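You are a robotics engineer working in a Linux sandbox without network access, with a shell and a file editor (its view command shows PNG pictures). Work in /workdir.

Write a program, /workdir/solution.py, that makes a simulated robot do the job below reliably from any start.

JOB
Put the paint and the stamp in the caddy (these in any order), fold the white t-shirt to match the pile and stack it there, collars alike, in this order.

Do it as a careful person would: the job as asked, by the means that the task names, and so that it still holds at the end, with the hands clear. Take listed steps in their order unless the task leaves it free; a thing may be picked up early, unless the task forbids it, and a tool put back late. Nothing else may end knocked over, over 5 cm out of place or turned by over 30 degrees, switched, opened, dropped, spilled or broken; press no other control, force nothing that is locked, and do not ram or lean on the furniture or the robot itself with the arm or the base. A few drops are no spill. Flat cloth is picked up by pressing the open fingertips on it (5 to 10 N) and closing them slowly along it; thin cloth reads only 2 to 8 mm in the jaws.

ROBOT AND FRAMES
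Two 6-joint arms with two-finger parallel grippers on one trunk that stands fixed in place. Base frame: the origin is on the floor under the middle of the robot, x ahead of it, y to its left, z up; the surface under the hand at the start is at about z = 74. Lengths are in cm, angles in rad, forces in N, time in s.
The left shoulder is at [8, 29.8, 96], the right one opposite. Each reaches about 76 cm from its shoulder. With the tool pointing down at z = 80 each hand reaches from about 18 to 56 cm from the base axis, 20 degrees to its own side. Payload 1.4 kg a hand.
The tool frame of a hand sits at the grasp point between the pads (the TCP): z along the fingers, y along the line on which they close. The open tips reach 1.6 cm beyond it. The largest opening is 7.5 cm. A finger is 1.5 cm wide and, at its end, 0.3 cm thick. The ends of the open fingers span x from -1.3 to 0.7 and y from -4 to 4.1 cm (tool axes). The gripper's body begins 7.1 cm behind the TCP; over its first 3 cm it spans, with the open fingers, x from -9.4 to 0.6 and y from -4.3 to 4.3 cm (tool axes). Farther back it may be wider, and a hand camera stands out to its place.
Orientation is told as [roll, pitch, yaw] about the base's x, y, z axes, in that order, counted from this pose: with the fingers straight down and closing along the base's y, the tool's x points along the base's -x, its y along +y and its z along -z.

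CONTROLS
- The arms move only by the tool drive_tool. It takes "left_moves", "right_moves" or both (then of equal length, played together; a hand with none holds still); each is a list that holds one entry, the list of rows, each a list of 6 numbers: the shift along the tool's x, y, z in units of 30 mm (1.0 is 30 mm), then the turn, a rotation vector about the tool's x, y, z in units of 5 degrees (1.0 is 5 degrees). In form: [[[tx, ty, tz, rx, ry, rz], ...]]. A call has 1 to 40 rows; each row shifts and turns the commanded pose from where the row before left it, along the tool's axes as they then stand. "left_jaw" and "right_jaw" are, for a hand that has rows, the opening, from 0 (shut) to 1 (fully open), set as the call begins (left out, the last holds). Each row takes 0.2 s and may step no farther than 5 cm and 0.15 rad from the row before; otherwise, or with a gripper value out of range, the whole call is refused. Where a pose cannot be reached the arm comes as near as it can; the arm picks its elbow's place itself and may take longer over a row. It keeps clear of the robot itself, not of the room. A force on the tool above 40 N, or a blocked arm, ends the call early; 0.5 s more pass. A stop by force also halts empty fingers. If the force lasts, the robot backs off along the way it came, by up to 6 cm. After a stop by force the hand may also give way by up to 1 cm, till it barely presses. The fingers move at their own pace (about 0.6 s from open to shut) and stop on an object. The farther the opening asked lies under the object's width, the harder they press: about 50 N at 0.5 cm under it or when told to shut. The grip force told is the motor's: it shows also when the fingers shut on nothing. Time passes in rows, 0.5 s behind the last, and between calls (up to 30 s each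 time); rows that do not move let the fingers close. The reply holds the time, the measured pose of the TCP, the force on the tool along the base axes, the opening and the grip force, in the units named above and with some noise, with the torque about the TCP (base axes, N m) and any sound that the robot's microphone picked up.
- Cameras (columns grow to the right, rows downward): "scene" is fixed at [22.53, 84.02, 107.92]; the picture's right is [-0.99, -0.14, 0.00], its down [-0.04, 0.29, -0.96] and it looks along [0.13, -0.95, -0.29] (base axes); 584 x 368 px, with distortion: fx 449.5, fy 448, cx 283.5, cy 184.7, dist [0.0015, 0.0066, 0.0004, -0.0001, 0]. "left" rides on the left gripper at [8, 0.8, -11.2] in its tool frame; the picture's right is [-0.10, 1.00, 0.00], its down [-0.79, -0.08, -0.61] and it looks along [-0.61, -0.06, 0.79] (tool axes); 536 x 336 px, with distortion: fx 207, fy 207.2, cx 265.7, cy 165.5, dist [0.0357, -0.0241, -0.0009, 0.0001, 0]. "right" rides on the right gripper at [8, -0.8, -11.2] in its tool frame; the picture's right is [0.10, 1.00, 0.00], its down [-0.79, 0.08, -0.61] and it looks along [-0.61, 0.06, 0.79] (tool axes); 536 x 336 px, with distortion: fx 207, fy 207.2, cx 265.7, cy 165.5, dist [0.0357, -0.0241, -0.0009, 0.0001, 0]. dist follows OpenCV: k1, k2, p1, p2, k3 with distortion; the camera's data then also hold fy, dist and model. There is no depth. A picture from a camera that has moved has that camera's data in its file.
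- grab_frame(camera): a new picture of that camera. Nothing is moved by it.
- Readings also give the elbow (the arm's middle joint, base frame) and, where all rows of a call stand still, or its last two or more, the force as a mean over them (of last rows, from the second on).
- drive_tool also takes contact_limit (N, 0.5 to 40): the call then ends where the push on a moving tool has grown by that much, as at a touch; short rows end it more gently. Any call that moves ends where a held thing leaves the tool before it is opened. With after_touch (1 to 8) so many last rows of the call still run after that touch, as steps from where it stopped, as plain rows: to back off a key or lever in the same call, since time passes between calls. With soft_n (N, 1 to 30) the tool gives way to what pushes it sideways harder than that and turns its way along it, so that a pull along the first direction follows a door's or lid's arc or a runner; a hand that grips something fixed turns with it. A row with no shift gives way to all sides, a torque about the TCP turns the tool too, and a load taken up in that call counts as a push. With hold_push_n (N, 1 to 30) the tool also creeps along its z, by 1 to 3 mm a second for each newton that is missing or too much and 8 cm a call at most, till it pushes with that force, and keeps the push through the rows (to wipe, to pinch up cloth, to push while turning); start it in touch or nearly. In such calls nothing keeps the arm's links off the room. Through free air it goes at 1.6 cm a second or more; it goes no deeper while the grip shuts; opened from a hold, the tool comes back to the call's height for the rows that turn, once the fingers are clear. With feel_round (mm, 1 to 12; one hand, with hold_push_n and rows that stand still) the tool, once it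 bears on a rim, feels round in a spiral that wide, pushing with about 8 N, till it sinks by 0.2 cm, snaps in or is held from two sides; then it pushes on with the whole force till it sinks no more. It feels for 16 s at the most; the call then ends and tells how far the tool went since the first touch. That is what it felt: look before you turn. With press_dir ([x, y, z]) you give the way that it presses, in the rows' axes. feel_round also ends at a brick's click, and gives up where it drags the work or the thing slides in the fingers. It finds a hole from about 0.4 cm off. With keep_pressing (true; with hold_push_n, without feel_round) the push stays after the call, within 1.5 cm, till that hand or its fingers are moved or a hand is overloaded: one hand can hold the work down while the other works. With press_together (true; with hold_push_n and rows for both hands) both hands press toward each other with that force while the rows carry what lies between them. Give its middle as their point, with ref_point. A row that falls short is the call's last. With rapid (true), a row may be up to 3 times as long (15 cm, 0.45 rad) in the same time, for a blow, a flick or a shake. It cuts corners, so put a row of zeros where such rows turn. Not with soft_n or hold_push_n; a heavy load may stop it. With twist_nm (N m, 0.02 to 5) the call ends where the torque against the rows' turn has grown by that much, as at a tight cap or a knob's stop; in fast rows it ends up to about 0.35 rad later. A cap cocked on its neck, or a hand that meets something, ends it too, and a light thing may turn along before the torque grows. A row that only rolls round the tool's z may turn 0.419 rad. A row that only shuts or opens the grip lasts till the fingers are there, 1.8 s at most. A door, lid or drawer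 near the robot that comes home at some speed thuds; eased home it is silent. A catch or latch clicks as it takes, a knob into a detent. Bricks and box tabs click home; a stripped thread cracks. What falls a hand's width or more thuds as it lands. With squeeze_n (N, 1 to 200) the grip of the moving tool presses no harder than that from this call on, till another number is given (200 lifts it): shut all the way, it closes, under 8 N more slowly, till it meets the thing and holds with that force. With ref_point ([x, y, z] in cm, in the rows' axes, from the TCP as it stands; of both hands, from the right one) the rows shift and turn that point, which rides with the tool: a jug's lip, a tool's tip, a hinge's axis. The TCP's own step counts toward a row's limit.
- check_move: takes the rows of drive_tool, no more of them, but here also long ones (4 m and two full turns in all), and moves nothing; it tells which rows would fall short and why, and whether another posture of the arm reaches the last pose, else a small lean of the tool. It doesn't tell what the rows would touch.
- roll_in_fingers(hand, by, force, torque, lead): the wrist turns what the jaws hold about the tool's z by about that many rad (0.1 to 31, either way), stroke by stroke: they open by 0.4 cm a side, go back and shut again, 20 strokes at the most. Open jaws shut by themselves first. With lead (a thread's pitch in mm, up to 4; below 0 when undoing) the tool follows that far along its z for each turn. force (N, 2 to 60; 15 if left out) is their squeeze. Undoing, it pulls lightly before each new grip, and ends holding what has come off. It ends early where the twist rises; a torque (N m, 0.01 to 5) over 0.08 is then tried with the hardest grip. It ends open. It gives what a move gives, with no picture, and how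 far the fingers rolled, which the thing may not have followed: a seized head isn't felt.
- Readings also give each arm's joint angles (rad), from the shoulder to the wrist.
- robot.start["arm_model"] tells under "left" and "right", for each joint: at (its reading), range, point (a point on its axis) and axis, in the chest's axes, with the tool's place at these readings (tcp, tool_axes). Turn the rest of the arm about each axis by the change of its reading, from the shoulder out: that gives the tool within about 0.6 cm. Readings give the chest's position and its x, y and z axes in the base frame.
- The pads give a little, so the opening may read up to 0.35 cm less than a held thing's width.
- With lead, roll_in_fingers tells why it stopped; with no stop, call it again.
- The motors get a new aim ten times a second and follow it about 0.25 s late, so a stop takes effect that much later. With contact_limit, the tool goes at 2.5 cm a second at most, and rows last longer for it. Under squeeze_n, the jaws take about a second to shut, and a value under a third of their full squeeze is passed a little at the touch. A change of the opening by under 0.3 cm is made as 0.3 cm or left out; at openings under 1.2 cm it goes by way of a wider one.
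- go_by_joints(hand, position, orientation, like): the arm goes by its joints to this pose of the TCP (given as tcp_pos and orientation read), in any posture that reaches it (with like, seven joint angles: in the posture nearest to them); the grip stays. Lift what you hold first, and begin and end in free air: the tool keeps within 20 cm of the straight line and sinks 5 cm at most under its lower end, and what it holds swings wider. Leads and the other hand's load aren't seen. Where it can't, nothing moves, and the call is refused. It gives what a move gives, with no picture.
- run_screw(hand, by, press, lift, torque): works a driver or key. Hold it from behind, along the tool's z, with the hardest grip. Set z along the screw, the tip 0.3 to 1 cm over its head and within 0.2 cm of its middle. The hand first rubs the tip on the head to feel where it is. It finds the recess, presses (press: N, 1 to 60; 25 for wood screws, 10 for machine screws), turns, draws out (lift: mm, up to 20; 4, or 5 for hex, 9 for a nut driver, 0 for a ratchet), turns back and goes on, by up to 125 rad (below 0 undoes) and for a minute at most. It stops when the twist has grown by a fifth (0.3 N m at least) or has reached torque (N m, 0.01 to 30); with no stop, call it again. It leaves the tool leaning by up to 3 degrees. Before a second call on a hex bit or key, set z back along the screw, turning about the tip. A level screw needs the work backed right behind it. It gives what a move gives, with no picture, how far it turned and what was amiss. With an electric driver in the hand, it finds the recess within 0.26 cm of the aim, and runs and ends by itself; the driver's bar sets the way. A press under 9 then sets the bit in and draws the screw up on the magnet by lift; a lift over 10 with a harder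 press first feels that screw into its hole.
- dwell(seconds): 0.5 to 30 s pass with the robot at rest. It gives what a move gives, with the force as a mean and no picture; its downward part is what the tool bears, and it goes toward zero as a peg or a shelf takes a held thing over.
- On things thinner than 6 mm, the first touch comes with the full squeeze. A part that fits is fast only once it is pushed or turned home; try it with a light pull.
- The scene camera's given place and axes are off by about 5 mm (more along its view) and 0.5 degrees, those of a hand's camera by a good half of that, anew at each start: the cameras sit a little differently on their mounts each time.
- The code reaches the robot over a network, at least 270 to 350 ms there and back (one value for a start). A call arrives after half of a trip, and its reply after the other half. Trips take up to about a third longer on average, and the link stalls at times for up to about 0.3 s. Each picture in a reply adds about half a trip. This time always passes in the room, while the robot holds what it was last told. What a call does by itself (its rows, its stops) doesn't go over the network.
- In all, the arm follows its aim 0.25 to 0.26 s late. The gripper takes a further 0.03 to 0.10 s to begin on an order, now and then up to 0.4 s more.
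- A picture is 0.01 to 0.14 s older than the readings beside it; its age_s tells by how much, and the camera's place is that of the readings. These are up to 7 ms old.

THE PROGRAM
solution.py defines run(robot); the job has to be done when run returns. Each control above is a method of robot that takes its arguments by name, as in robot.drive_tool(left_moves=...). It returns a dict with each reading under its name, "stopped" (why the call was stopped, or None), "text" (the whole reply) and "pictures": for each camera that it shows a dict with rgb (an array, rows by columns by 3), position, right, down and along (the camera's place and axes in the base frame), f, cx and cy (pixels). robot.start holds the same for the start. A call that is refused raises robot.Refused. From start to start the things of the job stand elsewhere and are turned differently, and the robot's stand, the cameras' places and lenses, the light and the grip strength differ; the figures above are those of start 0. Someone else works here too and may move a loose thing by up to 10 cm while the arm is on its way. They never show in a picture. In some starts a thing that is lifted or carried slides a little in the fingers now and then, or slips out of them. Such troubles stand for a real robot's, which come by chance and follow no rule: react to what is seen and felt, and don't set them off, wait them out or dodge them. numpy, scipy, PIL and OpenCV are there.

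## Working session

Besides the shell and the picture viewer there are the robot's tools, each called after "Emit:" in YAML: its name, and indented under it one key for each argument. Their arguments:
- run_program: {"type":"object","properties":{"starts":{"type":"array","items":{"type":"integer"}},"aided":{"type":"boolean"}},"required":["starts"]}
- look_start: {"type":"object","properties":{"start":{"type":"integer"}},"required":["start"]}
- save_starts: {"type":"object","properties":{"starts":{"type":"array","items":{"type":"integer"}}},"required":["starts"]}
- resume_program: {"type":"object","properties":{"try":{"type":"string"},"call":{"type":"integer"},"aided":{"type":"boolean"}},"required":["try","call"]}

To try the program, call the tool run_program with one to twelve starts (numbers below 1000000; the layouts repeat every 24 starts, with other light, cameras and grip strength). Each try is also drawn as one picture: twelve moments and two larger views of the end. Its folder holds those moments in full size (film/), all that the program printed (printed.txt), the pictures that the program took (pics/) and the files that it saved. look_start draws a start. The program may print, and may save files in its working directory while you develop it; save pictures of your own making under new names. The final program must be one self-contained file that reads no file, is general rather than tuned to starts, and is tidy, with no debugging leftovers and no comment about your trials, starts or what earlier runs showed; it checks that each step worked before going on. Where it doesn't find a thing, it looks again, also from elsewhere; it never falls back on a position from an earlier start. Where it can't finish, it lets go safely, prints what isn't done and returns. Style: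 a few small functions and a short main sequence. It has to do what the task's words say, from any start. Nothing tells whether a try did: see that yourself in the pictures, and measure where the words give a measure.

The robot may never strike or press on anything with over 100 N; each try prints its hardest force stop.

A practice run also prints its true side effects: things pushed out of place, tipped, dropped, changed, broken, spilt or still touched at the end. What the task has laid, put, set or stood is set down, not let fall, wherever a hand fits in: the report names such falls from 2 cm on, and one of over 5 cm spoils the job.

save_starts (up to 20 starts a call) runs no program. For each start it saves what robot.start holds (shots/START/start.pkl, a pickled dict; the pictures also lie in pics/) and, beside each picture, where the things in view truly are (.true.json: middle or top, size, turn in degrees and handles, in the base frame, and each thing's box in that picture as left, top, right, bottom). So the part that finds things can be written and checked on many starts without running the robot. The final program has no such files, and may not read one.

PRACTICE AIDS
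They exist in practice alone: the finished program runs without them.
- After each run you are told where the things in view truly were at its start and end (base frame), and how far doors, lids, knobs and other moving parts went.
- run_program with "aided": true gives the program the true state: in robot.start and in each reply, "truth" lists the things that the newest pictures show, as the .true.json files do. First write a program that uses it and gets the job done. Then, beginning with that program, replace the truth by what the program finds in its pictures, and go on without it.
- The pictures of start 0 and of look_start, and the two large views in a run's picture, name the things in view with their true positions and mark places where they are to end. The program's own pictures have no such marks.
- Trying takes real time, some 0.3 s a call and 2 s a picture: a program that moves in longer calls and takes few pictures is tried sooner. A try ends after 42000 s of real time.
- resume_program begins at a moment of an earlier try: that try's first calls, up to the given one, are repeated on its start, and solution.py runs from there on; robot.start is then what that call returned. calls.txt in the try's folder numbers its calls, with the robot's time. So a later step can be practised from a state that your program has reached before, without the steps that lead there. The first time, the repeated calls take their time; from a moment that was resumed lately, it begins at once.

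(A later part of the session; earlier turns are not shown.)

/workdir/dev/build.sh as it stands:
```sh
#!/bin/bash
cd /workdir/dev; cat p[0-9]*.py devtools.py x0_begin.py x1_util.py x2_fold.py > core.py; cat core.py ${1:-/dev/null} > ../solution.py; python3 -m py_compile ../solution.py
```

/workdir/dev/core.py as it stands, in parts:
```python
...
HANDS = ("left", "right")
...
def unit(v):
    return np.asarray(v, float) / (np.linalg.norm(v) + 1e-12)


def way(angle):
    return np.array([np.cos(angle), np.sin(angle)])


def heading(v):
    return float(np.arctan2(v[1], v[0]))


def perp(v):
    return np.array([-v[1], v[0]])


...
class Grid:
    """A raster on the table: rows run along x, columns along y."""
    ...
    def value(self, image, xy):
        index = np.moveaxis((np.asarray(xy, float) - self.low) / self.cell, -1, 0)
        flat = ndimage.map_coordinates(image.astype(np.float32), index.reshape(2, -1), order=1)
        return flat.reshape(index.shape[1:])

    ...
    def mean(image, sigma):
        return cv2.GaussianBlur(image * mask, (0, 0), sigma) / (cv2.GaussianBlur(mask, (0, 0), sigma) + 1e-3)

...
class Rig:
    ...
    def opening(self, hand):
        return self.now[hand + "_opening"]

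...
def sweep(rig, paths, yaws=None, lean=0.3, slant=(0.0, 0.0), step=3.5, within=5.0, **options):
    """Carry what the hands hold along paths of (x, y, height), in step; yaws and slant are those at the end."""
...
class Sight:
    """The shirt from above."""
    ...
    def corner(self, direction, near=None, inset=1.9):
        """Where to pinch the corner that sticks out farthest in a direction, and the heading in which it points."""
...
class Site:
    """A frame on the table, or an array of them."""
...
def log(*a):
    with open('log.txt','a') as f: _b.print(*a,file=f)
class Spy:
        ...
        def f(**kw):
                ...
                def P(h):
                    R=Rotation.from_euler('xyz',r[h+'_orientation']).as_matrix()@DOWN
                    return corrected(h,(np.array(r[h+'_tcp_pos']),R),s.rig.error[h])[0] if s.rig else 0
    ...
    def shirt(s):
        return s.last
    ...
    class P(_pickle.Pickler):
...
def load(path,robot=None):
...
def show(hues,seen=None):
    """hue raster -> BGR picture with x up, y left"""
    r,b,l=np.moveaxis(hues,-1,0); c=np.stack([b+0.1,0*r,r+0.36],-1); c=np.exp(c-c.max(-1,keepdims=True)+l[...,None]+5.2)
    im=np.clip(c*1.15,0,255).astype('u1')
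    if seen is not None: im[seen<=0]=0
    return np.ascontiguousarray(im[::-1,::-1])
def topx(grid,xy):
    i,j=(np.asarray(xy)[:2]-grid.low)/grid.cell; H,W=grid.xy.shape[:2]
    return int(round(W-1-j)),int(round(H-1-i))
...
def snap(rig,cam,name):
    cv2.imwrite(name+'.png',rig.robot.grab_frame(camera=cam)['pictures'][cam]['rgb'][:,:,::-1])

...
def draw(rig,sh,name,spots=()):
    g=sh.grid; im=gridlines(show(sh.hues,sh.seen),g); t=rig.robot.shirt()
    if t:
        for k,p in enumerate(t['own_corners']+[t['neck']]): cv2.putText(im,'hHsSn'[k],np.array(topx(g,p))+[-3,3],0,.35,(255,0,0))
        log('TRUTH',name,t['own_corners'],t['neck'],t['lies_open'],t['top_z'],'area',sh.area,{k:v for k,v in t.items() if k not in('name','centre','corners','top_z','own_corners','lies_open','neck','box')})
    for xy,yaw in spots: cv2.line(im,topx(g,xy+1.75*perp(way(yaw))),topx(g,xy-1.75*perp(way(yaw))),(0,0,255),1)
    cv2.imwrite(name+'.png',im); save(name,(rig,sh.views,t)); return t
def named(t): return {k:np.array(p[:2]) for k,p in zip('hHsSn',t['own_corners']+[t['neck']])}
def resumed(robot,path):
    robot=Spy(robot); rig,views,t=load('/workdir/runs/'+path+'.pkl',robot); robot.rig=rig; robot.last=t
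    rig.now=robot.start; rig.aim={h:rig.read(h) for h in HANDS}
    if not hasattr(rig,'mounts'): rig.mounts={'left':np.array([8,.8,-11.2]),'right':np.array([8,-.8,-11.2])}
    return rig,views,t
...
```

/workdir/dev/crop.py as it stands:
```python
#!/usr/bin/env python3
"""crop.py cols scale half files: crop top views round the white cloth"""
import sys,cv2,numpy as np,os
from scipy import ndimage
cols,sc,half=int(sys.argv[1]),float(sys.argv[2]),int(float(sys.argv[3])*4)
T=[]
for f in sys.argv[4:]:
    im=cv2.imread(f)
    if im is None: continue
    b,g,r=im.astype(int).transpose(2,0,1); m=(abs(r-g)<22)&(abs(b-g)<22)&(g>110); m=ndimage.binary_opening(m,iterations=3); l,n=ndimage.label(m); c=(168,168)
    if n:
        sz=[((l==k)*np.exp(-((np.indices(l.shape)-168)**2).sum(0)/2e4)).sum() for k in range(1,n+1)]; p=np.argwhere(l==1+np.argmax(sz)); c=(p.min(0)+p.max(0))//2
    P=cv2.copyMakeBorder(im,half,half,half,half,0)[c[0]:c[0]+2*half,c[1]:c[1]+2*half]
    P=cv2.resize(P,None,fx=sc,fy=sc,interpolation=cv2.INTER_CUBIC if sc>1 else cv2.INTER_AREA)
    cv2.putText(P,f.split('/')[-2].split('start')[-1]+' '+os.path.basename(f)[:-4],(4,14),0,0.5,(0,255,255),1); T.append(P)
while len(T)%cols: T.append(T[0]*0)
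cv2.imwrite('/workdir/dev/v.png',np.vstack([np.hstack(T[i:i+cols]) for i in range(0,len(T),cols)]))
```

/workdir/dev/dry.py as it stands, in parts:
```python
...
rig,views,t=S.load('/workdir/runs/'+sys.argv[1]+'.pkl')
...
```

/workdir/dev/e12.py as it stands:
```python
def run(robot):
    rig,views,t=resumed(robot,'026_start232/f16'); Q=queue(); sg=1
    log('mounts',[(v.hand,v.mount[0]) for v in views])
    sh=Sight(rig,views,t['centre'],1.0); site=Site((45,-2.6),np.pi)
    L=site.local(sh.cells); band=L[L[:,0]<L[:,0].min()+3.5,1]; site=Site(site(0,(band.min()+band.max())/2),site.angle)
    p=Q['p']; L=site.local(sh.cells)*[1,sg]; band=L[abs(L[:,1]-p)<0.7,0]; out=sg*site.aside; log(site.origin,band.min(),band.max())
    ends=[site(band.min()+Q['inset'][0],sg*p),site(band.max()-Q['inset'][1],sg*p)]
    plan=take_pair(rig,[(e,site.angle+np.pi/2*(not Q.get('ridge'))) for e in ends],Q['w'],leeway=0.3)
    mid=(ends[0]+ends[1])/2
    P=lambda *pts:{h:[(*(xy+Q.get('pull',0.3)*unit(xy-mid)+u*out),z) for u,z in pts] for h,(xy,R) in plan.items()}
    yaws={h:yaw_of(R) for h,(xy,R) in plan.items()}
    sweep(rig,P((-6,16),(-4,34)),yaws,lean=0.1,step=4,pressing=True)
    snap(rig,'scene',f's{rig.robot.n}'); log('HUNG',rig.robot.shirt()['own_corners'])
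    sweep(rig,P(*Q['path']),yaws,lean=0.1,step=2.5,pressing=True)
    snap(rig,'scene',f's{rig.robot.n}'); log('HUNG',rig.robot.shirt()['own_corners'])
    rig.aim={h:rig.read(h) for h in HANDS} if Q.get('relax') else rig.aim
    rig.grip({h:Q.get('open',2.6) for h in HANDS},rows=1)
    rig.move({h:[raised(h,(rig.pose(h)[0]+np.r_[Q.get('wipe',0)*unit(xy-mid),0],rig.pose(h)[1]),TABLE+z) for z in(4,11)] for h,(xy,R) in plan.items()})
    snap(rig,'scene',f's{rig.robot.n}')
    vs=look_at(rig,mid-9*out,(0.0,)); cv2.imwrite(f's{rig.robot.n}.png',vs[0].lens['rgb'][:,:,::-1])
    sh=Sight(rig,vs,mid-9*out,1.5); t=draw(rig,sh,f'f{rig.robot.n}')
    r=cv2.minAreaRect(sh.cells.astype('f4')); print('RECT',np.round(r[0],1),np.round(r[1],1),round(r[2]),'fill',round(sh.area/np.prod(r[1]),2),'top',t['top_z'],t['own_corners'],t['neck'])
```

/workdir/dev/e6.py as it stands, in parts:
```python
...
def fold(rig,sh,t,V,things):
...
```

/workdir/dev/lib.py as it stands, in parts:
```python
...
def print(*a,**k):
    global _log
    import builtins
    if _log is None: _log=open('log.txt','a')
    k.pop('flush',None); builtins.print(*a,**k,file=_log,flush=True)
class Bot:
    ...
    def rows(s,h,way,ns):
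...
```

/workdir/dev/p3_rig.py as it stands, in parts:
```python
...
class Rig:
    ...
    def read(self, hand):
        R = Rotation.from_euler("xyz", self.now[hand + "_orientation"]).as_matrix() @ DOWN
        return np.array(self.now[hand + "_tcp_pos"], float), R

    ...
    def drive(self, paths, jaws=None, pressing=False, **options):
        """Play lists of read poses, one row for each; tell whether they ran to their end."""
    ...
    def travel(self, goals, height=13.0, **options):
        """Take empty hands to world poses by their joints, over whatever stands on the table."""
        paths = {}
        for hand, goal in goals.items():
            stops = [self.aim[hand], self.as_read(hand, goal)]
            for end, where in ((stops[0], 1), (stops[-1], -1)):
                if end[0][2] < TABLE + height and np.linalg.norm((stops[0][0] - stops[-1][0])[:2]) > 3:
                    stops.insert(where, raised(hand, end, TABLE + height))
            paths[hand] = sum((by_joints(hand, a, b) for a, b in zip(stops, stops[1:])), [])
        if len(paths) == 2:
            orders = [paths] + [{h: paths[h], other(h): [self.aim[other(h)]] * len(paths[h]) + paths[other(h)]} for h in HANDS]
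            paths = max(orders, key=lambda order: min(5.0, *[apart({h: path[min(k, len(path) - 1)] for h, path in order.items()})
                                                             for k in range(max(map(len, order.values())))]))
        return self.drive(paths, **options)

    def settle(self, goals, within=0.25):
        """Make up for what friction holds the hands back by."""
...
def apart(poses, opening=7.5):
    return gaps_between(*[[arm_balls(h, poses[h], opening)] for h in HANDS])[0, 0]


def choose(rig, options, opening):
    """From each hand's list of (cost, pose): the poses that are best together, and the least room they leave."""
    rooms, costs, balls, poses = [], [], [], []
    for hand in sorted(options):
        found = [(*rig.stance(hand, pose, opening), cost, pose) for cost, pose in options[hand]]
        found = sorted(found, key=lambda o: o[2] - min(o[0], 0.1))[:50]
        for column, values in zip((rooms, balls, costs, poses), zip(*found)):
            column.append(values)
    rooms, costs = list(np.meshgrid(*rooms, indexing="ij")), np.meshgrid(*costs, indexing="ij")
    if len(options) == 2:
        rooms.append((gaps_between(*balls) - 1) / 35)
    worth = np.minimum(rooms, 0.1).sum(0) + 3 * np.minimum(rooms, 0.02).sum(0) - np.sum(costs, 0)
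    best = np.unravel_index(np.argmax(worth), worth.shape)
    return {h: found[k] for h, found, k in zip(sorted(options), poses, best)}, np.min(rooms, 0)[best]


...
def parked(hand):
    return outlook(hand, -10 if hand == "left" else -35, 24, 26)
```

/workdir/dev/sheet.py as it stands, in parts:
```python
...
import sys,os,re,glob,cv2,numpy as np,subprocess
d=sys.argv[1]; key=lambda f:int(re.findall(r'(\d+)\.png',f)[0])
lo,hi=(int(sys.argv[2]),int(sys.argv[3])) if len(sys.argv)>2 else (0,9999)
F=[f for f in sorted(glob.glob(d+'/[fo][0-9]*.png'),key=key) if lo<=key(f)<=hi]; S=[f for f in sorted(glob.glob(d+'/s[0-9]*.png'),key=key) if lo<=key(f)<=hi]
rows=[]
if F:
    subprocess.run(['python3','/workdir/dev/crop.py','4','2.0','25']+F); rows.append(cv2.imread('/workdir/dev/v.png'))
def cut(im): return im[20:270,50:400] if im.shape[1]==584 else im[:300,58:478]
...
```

```bash
cd /workdir/dev; cat > rows.py <<'E'
#!/usr/bin/env python3
"""rows.py dirs: one row per run: snaps then top view"""
import sys,os,re,glob,cv2,numpy as np,subprocess
key=lambda f:int(re.findall(r'(\d+)\.png',f)[0]); rows=[]
for d in sys.argv[1:]:
    d=glob.glob('/workdir/runs/'+d+'*')[0]
    def cut(im): return im[60:290,90:400] if im.shape[1]==584 else im[:300,66:470]
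    T=[cv2.resize(cut(cv2.imread(f)),(350,260),interpolation=cv2.INTER_CUBIC) for f in sorted(glob.glob(d+'/s[0-9]*.png'),key=key)[-4:]]
    subprocess.run(['python3','/workdir/dev/crop.py','1','2.04','16',sorted(glob.glob(d+'/f[0-9]*.png'),key=key)[-1]]); T.append(cv2.imread('/workdir/dev/v.png')[:260,:260])
    cv2.putText(T[0],d.split('/')[-1],(4,14),0,.5,(0,255,255)); rows.append(np.hstack(T))
W=max(r.shape[1] for r in rows); cv2.imwrite('/workdir/dev/v.png',np.vstack([np.pad(r,((0,0),(0,W-r.shape[1]),(0,0))) for r in rows]))
E
python3 rows.py 027 028; grep -v "   stop" ../runs/027_start232/log.txt | cut -c1-260
```

```text
PARAMS {'p': 8.3, 'inset': [0.6, 1.0], 'w': 4.2, 'path': [[-17.2, 14.2], [-9.5, 7], [-3, 2], [0, 1.0]]}
mounts [('right', array([  8.08,  -0.85, -11.2 ])), ('left', array([  7.96,   0.84, -11.15])), ('right', array([  7.94,  -0.68, -11.16]))]
[45.   -2.75] -10.65 10.6
take_pair 0.1095134082970375 5.925865415584494 {'right': (array([ 55.05, -11.05]), array([ 0.  ,  0.46, -0.89]), 1.57), 'left': (array([ 35.4 , -11.05]), array([-0.  , -0.46, -0.89]), -1.57)}
#1 t=429.0 w=5 take_pair/pinch/travel | l [ 35.2  -10.19  79.78] F[-3.4, 3.2, 1.7] o4.19 g0.0 | r [ 55.12 -11.88  79.27] F[-1.9, -0.2, -0.2] o4.17 g0.0
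#2 t=430.1 w=7 take_pair/pinch/move | l [35.28 -9.97 77.97] F[0.2, -0.2, 0.2] o4.19 g0.1 | r [ 55.37 -11.82  78.11] F[2.6, 1.2, 1.4] o4.17 g0.1
#3 t=432.0 w=18 take_pair/pinch | l [ 35.34 -10.32  76.46] F[-0.3, 1.9, 10.3] o4.17 g0.0 | r [ 55.15 -11.93  76.13] F[3.9, 0.4, 7.7] o4.17 g0.3
#4 t=433.4 w=31 take_pair/pinch/grip | l [ 36.12 -10.56  76.47] F[-0.2, 1.4, 7.7] o0.34 g51.2 | r [ 54.52 -11.75  76.02] F[-2.4, -1.5, 8.5] o0.29 g52.0
#5 t=435.2 w=49 take_pair/pinch/move | l [35.69 -9.82 77.68] F[0.8, 0.4, -0.9] o0.34 g52.4 | r [ 54.23 -12.05  77.  ] F[5.9, 1.9, -1.6] o0.29 g51.5
#6 t=438.7 w=80 sweep/move | l [ 34.91  -5.15 108.5 ] F[1.8, 0.3, -1.6] o0.33 g52.1 | r [ 53.41  -7.64 108.15] F[2.9, 2.3, 2.5] o0.26 g51.8
HUNG [[33.9, -6.2, 85.8], [36.0, -7.2, 100.4], [44.5, -11.3, 95.2], [44.2, -0.3, 75.8]]
#8 t=444.7 w=133 sweep/move | l [35.53 -9.93 77.4 ] F[0.2, 2.5, -0.2] o0.33 g52.1 | r [ 54.73 -11.21  76.95] F[-0.2, 1.6, 0.1] o0.26 g52.4
HUNG [[33.4, -0.5, 74.2], [37.4, -6.1, 74.2], [46.7, -6.6, 75.0], [44.2, -1.1, 74.1]]
#10 t=446.4 w=150 grip | l [ 34.86 -10.24  77.34] F[0.5, 0.0, 0.2] o2.62 g0.1 | r [ 54.89 -11.39  76.96] F[-3.1, -0.4, 0.7] o2.56 g0.0
#11 t=448.1 w=159 move | l [ 34.81 -10.03  84.47] F[-1.4, 2.0, -1.0] o2.62 g0.0 | r [ 54.89 -11.49  84.55] F[-0.8, 0.1, -0.1] o2.56 g0.0
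#13 t=450.1 w=162 look_at/travel | l [ 34.76 -10.    85.35] F[-0.4, -0.1, -1.0] o2.62 g0.1 | r [ 55.06 -11.42  84.85] F[2.2, 1.3, -0.6] o7.46 g0.0 left hand out of reach, approached as far as the arm can: row 1 (row 1: the arm would meet the other arm; short b
TRUTH f14 [[33.4, -0.5, 74.2], [37.4, -6.1, 74.2], [46.6, -6.4, 75.1], [44.2, -1.1, 74.1]] [35.0, -4.5, 74.6] 0.3 78.6 area 154.5625 {}
```

View /workdir/dev/v.png

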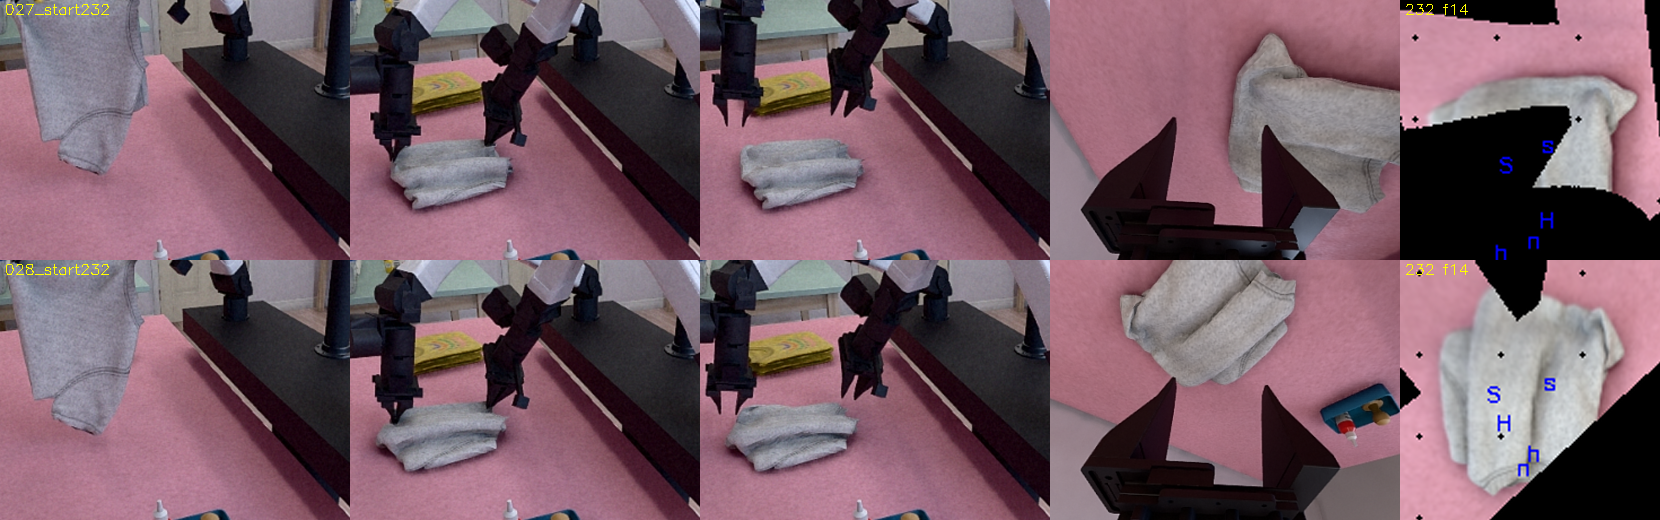

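```bash
cd /workdir/dev; python3 - <<'E'
s=open('p3_rig.py').read()
a=s.index('            paths = max(orders, key=lambda order: min(5.0'); b=s.index('        return self.drive(paths, **options)\n\n    def settle')
s=s[:a]+'''            paths = min(orders, key=crowding)
'''+s[b:]
s=s.replace('''def choose(rig, options, opening):''','''def crowding(paths):
    """By how much, summed over the rows of two paths, the arms come nearer to each other than is comfortable."""
    return sum(max(0, 7 - apart({h: path[min(k, len(path) - 1)] for h, path in paths.items()})) ** 2
               for k in range(max(map(len, paths.values()))))


def choose(rig, options, opening):''')
open('p3_rig.py','w').write(s)
s=open('e12.py').read()
s=s.replace("P((-6,16),(-4,34))","P((-6,16),(0,33))").replace("    sweep(rig,P(*Q['path']),yaws,lean=0.1,step=2.5,pressing=True)\n","""    sweep(rig,P(Q['path'][0]),yaws,lean=0.1,step=3,pressing=True)
    snap(rig,'scene',f's{rig.robot.n}'); log('HUNG',rig.robot.shirt()['own_corners'])
    sweep(rig,P(*Q['path'][1:]),yaws,lean=0.1,step=2.5,pressing=True)
""").replace("""    snap(rig,'scene',f's{rig.robot.n}')
    vs=""","""    snap(rig,'scene',f's{rig.robot.n}'); rig.travel({h:parked(h) for h in HANDS})
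    vs=""")
open('e12.py','w').write(s)
E
cat > queue.json <<'E'
[{"p":8.3,"inset":[0.6,1.0],"w":4.2,"path":[[-23,12],[-13,8.5],[-4,3],[0,1.0]]},
 {"p":8.3,"inset":[0.6,1.0],"w":4.2,"path":[[-26,9],[-15,8],[-5,3.5],[0,1.0]],"wipe":1.0}]
E
./build.sh e12.py; python3 dry.py 026_start232/f16 | grep -v "   stop" | cut -c1-200 | tail -2
```

```text
TRUTH f22 [[34.2, 11.4, 75.2], [37.1, -18.6, 74.6], [43.1, -19.5, 74.1], [47.4, 15.8, 74.1]] [35.3, -2.6, 74.7] 0.5 77.2 area 541.8125 {}
```

Emit:
resume_program:
  try: "026_start232"
  call: 217
  aided: true

```text
start 232: the program ran to its end; ended at 463 s after 19 calls; force stops 0; side effects: none; picture: runs/029_start232/film.png
truly, at the start (base frame, cm): paint middle [31.9, 19.3, 78.7], turned -107.0 degrees; caddy top [38.0, 33.5, 74.4], turned -90.0 degrees; stamp middle [30.8, 11.3, 77.1], turned -14.0 degrees; white t-shirt middle [39.5, -12.1, 76.2], its own corners (two of the hem, then the upper outer ends) [[34.9, -15.2, 74.3], [39.8, -11.4, 74.2], [43.7, -17.7, 74.1], [33.4, -1.4, 74.1]], the middle of its top edge [43.5, -7.9, 74.2], 22% lying open; caddy middle [38.0, 33.5, 75.7], turned -90.0 degrees
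truly, at the end (base frame, cm): paint middle [41.2, 32.5, 79.1], turned -80.0 degrees; caddy top [38.0, 33.5, 74.4], turned -90.0 degrees; stamp middle [35.1, 33.8, 77.5], turned 2.0 degrees; white t-shirt middle [45.6, -3.5, 75.1], its own corners (two of the hem, then the upper outer ends) [[34.0, 1.4, 74.2], [37.2, -5.5, 74.2], [45.5, -2.9, 75.1], [43.3, -6.0, 74.1]], the middle of its top edge [35.4, -3.6, 74.7], 30% lying open; caddy middle [38.0, 33.5, 75.7], turned -90.0 degrees; folded yellow t-shirt middle [42.8, -45.7, 77.1], turned -77.0 degrees; folded yellow t-shirt middle [43.8, -44.5, 75.0], turned -80.0 degrees
RECT [44.3 -3.5] [22.1 23. ] 88 fill 0.83 top 77.5 [[34.0, 1.4, 74.2], [37.2, -5.5, 74.2], [45.5, -2.9, 75.1], [43.3, -6.0, 74.1]] [35.4, -3.6, 74.7]
```

Emit:
resume_program:
  try: "026_start232"
  call: 217
  aided: true

```text
start 232: the program ran to its end; ended at 464 s after 19 calls; force stops 0; side effects: none; picture: runs/030_start232/film.png
truly, at the start (base frame, cm): paint middle [31.9, 19.3, 78.7], turned -107.0 degrees; caddy top [38.0, 33.5, 74.4], turned -90.0 degrees; stamp middle [30.8, 11.3, 77.1], turned -14.0 degrees; white t-shirt middle [39.5, -12.1, 76.2], its own corners (two of the hem, then the upper outer ends) [[34.9, -15.2, 74.3], [39.8, -11.4, 74.2], [43.7, -17.7, 74.1], [33.4, -1.4, 74.1]], the middle of its top edge [43.5, -7.9, 74.2], 22% lying open; caddy middle [38.0, 33.5, 75.7], turned -90.0 degrees
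truly, at the end (base frame, cm): paint middle [41.2, 32.5, 79.1], turned -80.0 degrees; caddy top [38.0, 33.5, 74.4], turned -90.0 degrees; stamp middle [35.1, 33.8, 77.5], turned 2.0 degrees; white t-shirt middle [47.1, -4.0, 75.5], its own corners (two of the hem, then the upper outer ends) [[39.3, -5.9, 74.2], [38.8, -5.0, 74.5], [46.0, -6.7, 76.0], [44.7, -7.1, 74.1]], the middle of its top edge [35.9, -2.8, 75.0], 28% lying open; caddy middle [38.0, 33.5, 75.7], turned -90.0 degrees; folded yellow t-shirt middle [42.8, -45.7, 77.1], turned -77.0 degrees; folded yellow t-shirt middle [43.8, -44.5, 75.0], turned -80.0 degrees
RECT [45.8 -3.4] [19.9 24.1] 85 fill 0.84 top 78.5 [[39.3, -5.9, 74.2], [38.8, -5.0, 74.5], [46.0, -6.7, 76.0], [44.7, -7.1, 74.1]] [35.9, -2.8, 75.0]
```

```bash
cd /workdir/dev; python3 rows.py 029 030; grep -h "HUNG\|take_pair \|/grip\|sweep" ../runs/029_start232/log.txt ../runs/030_start232/log.txt | cut -c1-200
```

```text
take_pair 0.1095134082970375 5.925865415584494 {'right': (array([ 55.05, -11.05]), array([ 0.  ,  0.46, -0.89]), 1.57), 'left': (array([ 35.4 , -11.05]), array([-0.  , -0.46, -0.89]), -1.57)}
#4 t=433.3 w=31 take_pair/pinch/grip | l [ 36.07 -10.65  76.48] F[-0.7, 1.5, 6.9] o0.34 g51.2 | r [ 54.52 -11.81  76.05] F[-0.4, -1.1, 8.5] o0.29 g52.0
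#6 t=438.6 w=78 sweep/move | l [ 34.92  -8.99 107.26] F[0.8, 0.9, -2.8] o0.34 g51.5 | r [ 53.57 -11.56 107.18] F[-8.2, -4.0, -5.2] o0.26 g52.4
HUNG [[34.2, -9.6, 84.4], [36.0, -11.6, 99.0], [44.5, -16.1, 94.2], [44.6, -4.5, 74.5]]
#8 t=442.7 w=119 sweep/move | l [34.75 12.52 88.21] F[1.0, 1.3, 0.5] o0.34 g52.2 | r [53.2  10.89 86.43] F[-8.4, -6.9, -1.5] o0.26 g51.6
HUNG [[33.2, 1.9, 74.5], [35.3, 10.8, 79.1], [43.9, 3.5, 75.1], [44.0, -4.5, 74.1]]
#10 t=446.6 w=159 sweep/move | l [35.65 -9.88 77.34] F[-0.5, 3.6, 1.4] o0.33 g52.3 | r [ 54.84 -10.9   77.04] F[-8.7, -2.0, 1.5] o0.26 g51.8
HUNG [[34.0, 1.4, 74.2], [37.2, -5.5, 74.2], [45.6, -3.1, 75.2], [43.3, -6.0, 74.1]]
take_pair 0.1095134082970375 5.925865415584494 {'right': (array([ 55.05, -11.05]), array([ 0.  ,  0.46, -0.89]), 1.57), 'left': (array([ 35.4 , -11.05]), array([-0.  , -0.46, -0.89]), -1.57)}
#4 t=433.3 w=32 take_pair/pinch/grip | l [ 35.95 -10.55  76.47] F[-0.8, 1.4, 7.2] o0.26 g51.2 | r [ 54.5  -11.8   76.04] F[-2.7, -1.4, 8.2] o0.29 g52.0
#6 t=438.8 w=83 sweep/move | l [ 34.97  -9.09 107.38] F[2.0, -1.9, -1.2] o0.26 g51.5 | r [ 53.62 -11.55 107.5 ] F[4.8, 2.8, 3.1] o0.26 g52.4
HUNG [[39.6, -15.7, 84.8], [38.4, -13.6, 99.2], [45.3, -15.4, 95.3], [45.6, -4.9, 74.5]]
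#8 t=443.1 w=124 sweep/move | l [35.08 15.44 85.3 ] F[2.0, -0.7, 1.1] o0.26 g52.2 | r [53.69 14.09 84.1 ] F[-7.1, -5.7, -0.1] o0.26 g51.6
HUNG [[39.3, -1.9, 76.7], [37.6, 9.7, 77.3], [44.7, 4.4, 76.9], [45.9, -4.7, 75.0]]
#10 t=447.1 w=168 sweep/move | l [35.55 -9.91 77.23] F[-0.3, 2.6, 1.2] o0.26 g52.3 | r [ 54.88 -11.14  76.94] F[0.2, 2.3, 0.8] o0.27 g51.8
HUNG [[39.3, -5.9, 74.1], [38.9, -5.1, 74.5], [46.1, -6.9, 75.8], [44.7, -7.2, 74.1]]
```

View /workdir/dev/v.png

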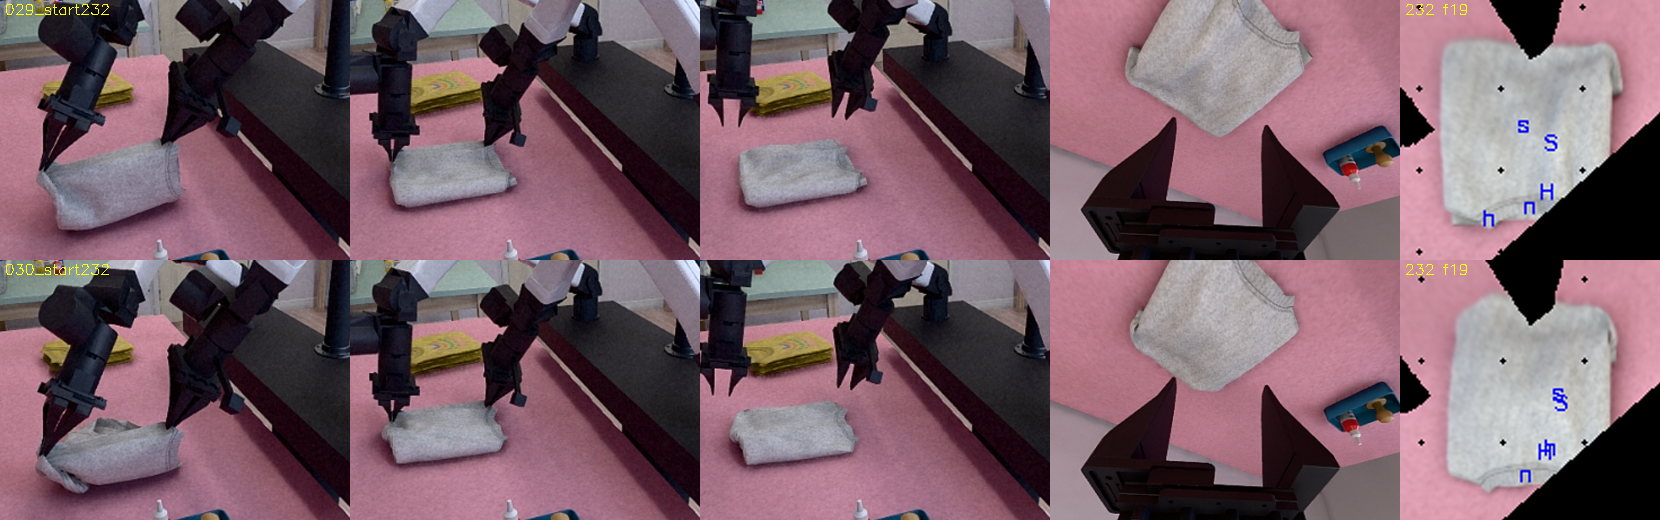

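```bash
cd /workdir/dev; for d in ../runs/013_start*; do echo $(basename $d) $(grep -o "TRUTH o[0-9]*\|LENGTH [0-9]*\|HELD.*\|MISSED.*\|\] [01]\.[0-9]* " $d/log.txt | tr '\n' ' ' | sed 's/TRUTH //g; s/\] //g' | cut -c1-260); done; python3 crop.py 7 0.95 34 $(for s in 40 64 88 112 136 160; do ls -v ../runs/013_start$s/o*.png | tail -n +2 | head -7; done)
```

```text
013_start112 0.22678807175596227 0.025403445154502026 0.6563902271906288 o0 0.22 o95 0.18 LENGTH 36 1.0471975511965976 o110 0.24 LENGTH 40 o123 0.23 LENGTH 48 HELD ['s', 'h'0.0 o151 0.62 o176 0.78 o200 0.81 0.61 0.6 0.49 0.45 0.27 1.434024929035539 0.25
013_start136 0.22247017475028863 0.014603307063769961 0.03151816784308174 o0 0.22 1.0471975511965976 o93 0.24 LENGTH 44 o108 0.17 LENGTH 41 1.0471975511965976 o121 0.26 LENGTH 44 HELD ['H', 's'0.0 o145 0.52 o173 0.84 o197 0.85 0.060149226365711544 0.78 0.66
013_start16 0.22529047948127173 0.018047633727678116 0.6393906145821544 o0 0.22 o95 0.2 LENGTH 40 1.0471975511965976 o108 0.21 LENGTH 46 o123 0.17 LENGTH 36 HELD ['H', 's'0.0 o148 0.54 o172 0.7 0.0 o200 0.8 o214 0.8 0.0 o239 0.83 0.76 0.75 0.66 0.67
013_start160 0.22953670729742434 0.02029587847995707 0.00014723701259815054 0.33428238727846726 o0 0.22 o96 0.2 LENGTH 40 1.0471975511965976 o109 0.21 LENGTH 44 o124 0.19 LENGTH 40 HELD ['h', 's'0.0 MISSED the cloth has slipped out o0 0.22 MISSED the right hand
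013_start184 0.23152686052963578 0.013307089714889662 0.0641716663112593 0.12645768630524234 o0 0.22 1.0471975511965976 o94 0.29 LENGTH 48 HELD ['S', 'H'0.0 o120 0.51 o142 0.35 0.0 o167 0.43 o179 0.43 MISSED the right hand fell short o0 0.43
013_start208 0.22623174273635877 0.013512384048184351 0.07178323654153153 o0 0.22 o94 0.23 LENGTH 44 1.0471975511965976 o109 0.27 LENGTH 47 HELD ['S', 'H'0.0 o136 0.59 o163 0.7 0.0 o190 0.88 0.75 0.7 0.54 0.55 0.22 0.25
013_start232 0.2233818823331848 0.012106163737439873 0.5827418422775873 o0 0.22 1.0471975511965976 o111 0.3 LENGTH 46 o124 0.25 LENGTH 51 HELD ['S', 'H'0.0 o152 0.63 o176 0.75 0.0 o201 0.87 0.83 0.72 0.69 0.59
013_start256 0.22300021041807944 0.016977507597352084 0.1037301147165 o0 0.22 o97 0.16 LENGTH 35 MISSED the left hand fell short o0 0.28 o120 0.14 LENGTH 30 1.0471975511965976 o135 0.15 LENGTH 36 o150 0.28 LENGTH 45 HELD ['s', 'h'0.0 o174 0.5 o201 0.72 o225 0.
013_start280 0.22999536221192549 0.7259590554667912 o0 0.22 1.0471975511965976 o93 0.24 LENGTH 44 o106 0.25 LENGTH 47 HELD ['H', 'S'0.0 o131 0.47 o158 0.74 o181 0.86 0.1085007846027933 0.77 0.68 0.6 0.46 0.22 1.6792971113976898 0.24
013_start40 0.2252339135054313 0.017686406099935367 0.43005286657634473 o0 0.22 1.0471975511965976 o93 0.28 LENGTH 50 HELD ['S', 'H'0.0 o118 0.54 o143 0.82 0.0 o171 0.86 0.83 0.74 0.71 0.59
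013_start64 0.23082550834398277 0.015254786800868664 0.33307240777896974 o0 0.22 o220 0.22 LENGTH 41 1.0471975511965976 o235 0.19 LENGTH 43 o250 0.19 LENGTH 39 HELD ['S', 'H'0.0 o274 0.65 o298 0.74 0.0 o325 0.86 0.74 0.75 0.6 0.6
013_start88 0.2279086918515551 0.014609090413045986 0.3655918433410665 o0 0.22 1.0471975511965976 o94 0.28 LENGTH 47 HELD ['S', 'H'0.0 o116 0.53 o137 0.75 MISSED the left hand fell short o0 0.75 1.0471975511965976 o164 0.29 LENGTH 50 HELD ['S', 'H'0.0 o194 0.
```

View /workdir/dev/v.png

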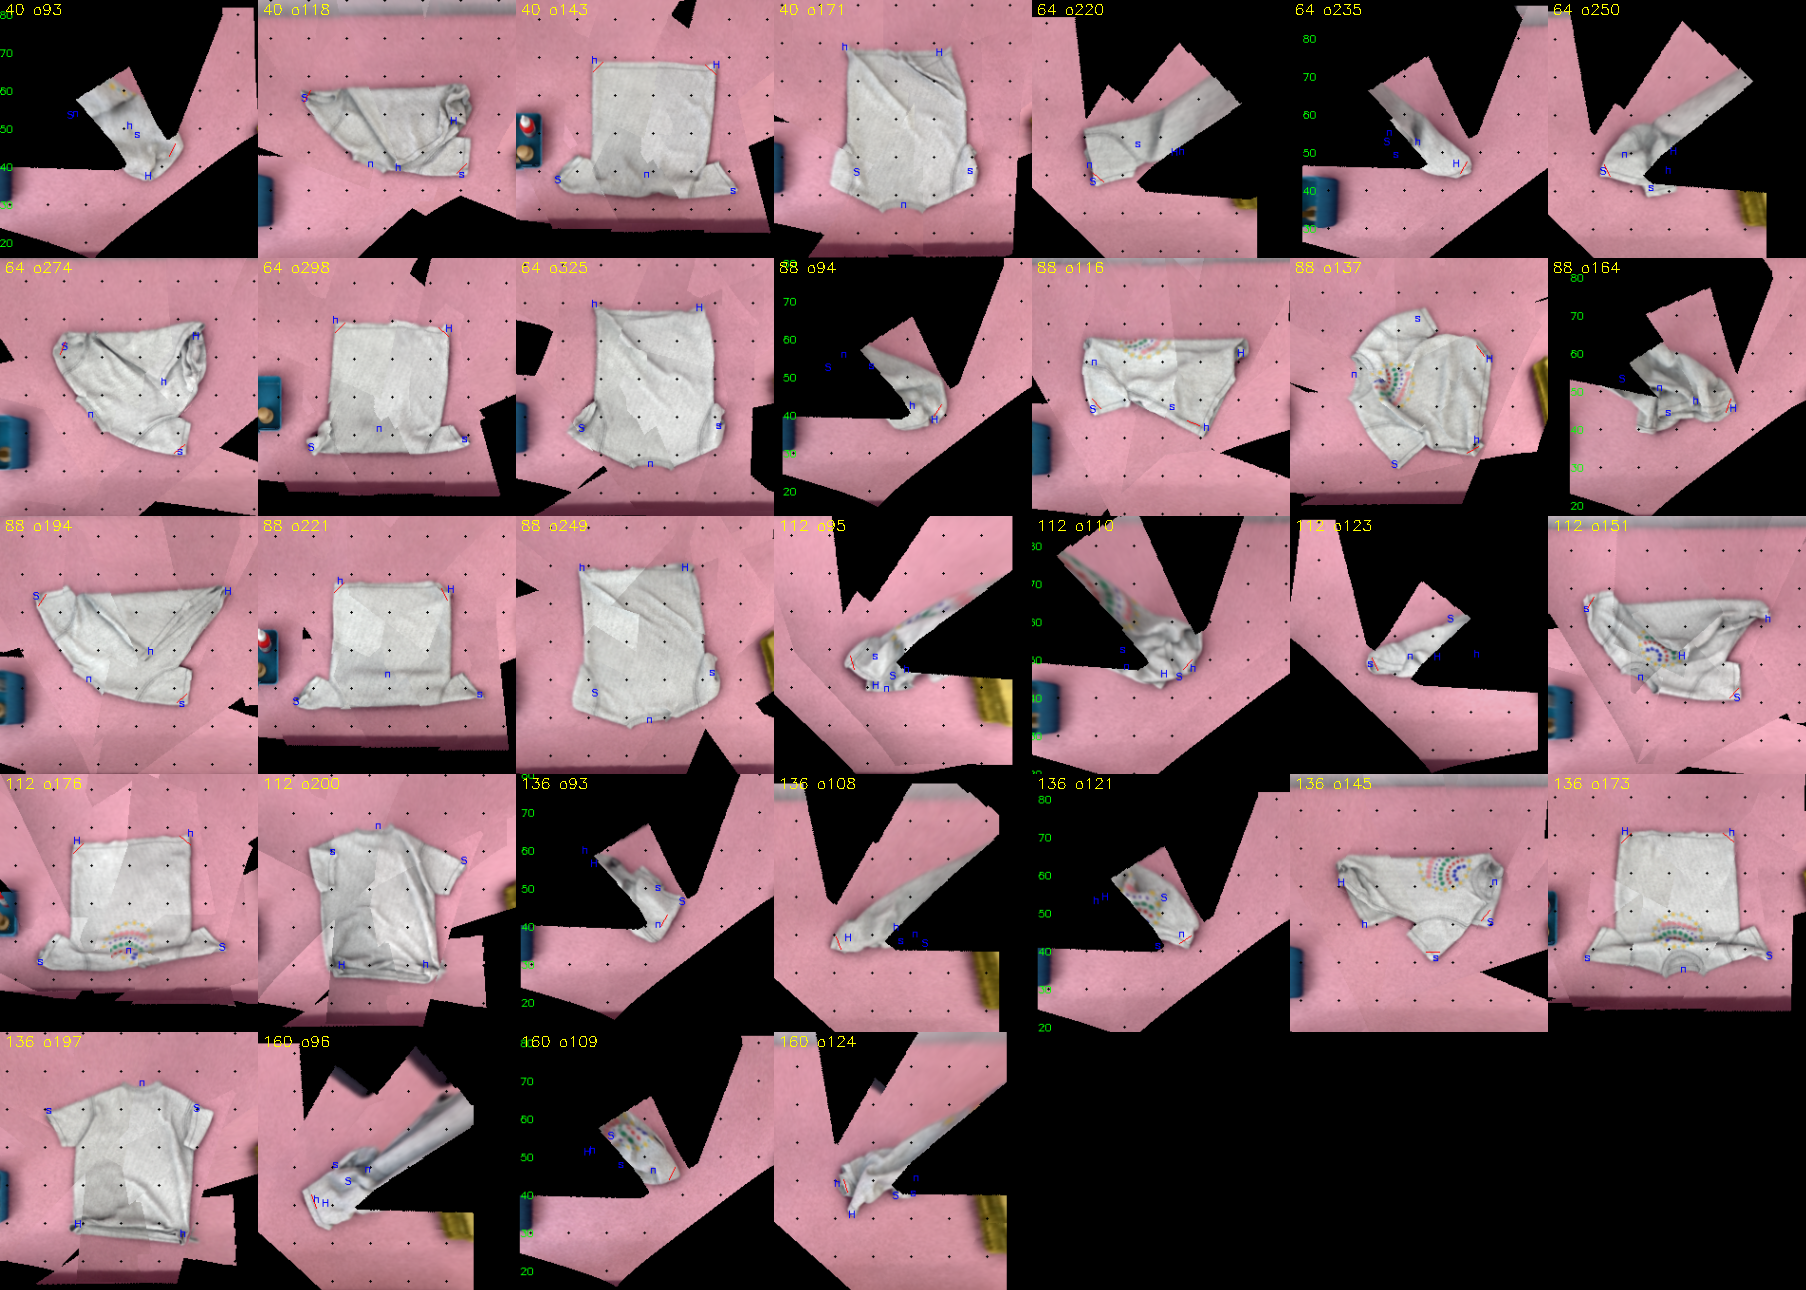

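```bash
cd /workdir/dev; cat > t12.py <<'E'
import sys,glob,re,pickle
exec(open('core.py').read())
D=[]
for d in sorted(sum([glob.glob('/workdir/runs/'+a+'*') for a in sys.argv[2:]],[])):
    for f in sorted(glob.glob(d+'/o*.pkl'),key=lambda f:int(re.findall(r'(\d+)\.pkl',f)[0])):
        rig,views,t=load(f)
        if t is None or max(v.rig.opening(h) for v in views for h in HANDS)<0 or t['top_z']>88: continue
        sh=Sight(rig,views,t['centre']); sh.views=None
        D.append((d.split('/')[-1][:3]+'/'+d.split('start')[-1]+' '+f.split('/')[-1][:-4],sh.grid.low,sh.mask,sh.hues.astype('f2'),t))
pickle.dump(D,open(sys.argv[1],'wb')); print(len(D))
E
python3 t12.py states.pkl 013
cat > t13.py <<'E'
import sys,pickle,time
exec(open('core.py').read()); exec(open('q_shape.py').read())
T=[]
for name,low,mask,hues,t in pickle.load(open(sys.argv[1],'rb')):
    sh=Sight.__new__(Sight); sh.grid=g=Grid(low,low+84,0.25); sh.mask=mask; sh.cells=g.xy[:mask.shape[0],:mask.shape[1]][mask]; sh.hues=hues.astype('f4'); sh.middle=sh.cells.mean(0); sh.area=mask.sum()/16
    t0=time.time(); L=Lie(sh); C=named(t)
    P=L.place(np.array([(33,24),(33,-24)])); err=min(max(np.linalg.norm(P-[C[a],C[b]],axis=1)) for a,b in('sS','Ss'))
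    im=show(sh.hues)
    for p in L.place(np.vstack([np.linspace(a,b,12) for a,b in zip(SHIRT,np.roll(SHIRT,1,0))])): cv2.circle(im,topx(g,p),1,(0,160,0),-1)
    for k,p in C.items(): cv2.putText(im,k,np.array(topx(g,p))+[-3,3],0,.45,(255,0,0))
    try:
        for xy,yaw in L.sleeves(): cv2.circle(im,topx(g,xy),6,(0,0,255),2)
    except Missed: pass
    im=cv2.resize(im[38:-38,38:-38],(200,200),interpolation=cv2.INTER_AREA)
    cv2.putText(im,name[4:],(2,12),0,.42,(0,0,0)); cv2.putText(im,f'{L.likeness:.2f} o{L.open:.2f} p{L.print:.0f}',(2,194),0,.5,(0,0,0)); 
    if t['lies_open']>0.25: T.append(im)
while len(T)%9: T.append(T[0]*0)
cv2.imwrite('v.png',np.vstack([np.hstack(T[i:i+9]) for i in range(0,len(T),9)])); print(time.time()-t0)
E
cat > q_shape.py <<'E'
# The shirt's outline when it lies open: along it from its hem, and across it.
HALF_SHIRT = np.array([(0, 15.6), (13, 15.6), (26, 15.6), (24, 20.5), (33, 24), (38, 15.6), (42, 6)])
SHIRT = np.vstack([HALF_SHIRT, HALF_SHIRT[::-1] * [1, -1]])
CUFFS = SHIRT[[4, -5]]


class Lie:
    """How the shirt lies: the one fold of its outline that looks most like its silhouette."""

    def __init__(self, sight):
        self.sight = sight
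        cut, raster = Grid((-2, -26), (45, 26), 0.5), Grid((0.7, -33), (48, 33), 1.5).xy.reshape(-1, 2)
        cloth = cv2.fillPoly(np.zeros(cut.xy.shape[:2]), [((SHIRT - cut.low) / cut.cell).astype(np.int32)[:, ::-1]], 1)
        folds = [Site([21, 0] + d * way(a), a) for a in np.arange(0, np.pi, np.pi / 24) for d in np.arange(-26, 27, 2.0)]
        halves = np.array([[cut.value(cloth, fold(side * raster[:, :1], raster[:, 1:])) for side in (1, -1)] for fold in folds])
        shapes = halves.max(1)
        hull = cv2.approxPolyDP(cv2.convexHull(sight.cells.astype(np.float32)), 1.2, True)[:, 0].astype(float)
        edges = [Site(a + (sight.middle - a) @ unit(b - a) * unit(b - a) + slide * unit(b - a), heading(perp(b - a)))
                 for a, b in zip(hull, np.roll(hull, -1, 0)) if np.linalg.norm(b - a) > 12 for slide in np.arange(-12, 13, 1.5)]
        seen = np.array([sight.grid.value(sight.mask, edge(raster[:, :1], raster[:, 1:])) for edge in edges])
        shared = shapes @ seen.T
        likeness = shared / (shapes.sum(1)[:, None] + sight.area / 1.5 ** 2 - shared)
        i, j = np.unravel_index(np.argmax(likeness), likeness.shape)
        self.fold, self.edge, self.likeness = folds[i], edges[j], likeness[i, j]
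        self.open = halves[i].sum(1).max() / halves[i].sum()
        self.print = 0

    def place(self, points):
        """Where points of the outline lie on the table."""
        local = self.fold.local(points)
        return self.edge(abs(local[:, :1]), local[:, 1:])

    def sleeves(self):
        return [self.sight.corner(unit(p - self.sight.middle), p) for p in self.place(CUFFS)]
E
python3 t13.py states.pkl
```

```text
50
0.18140077590942383
```

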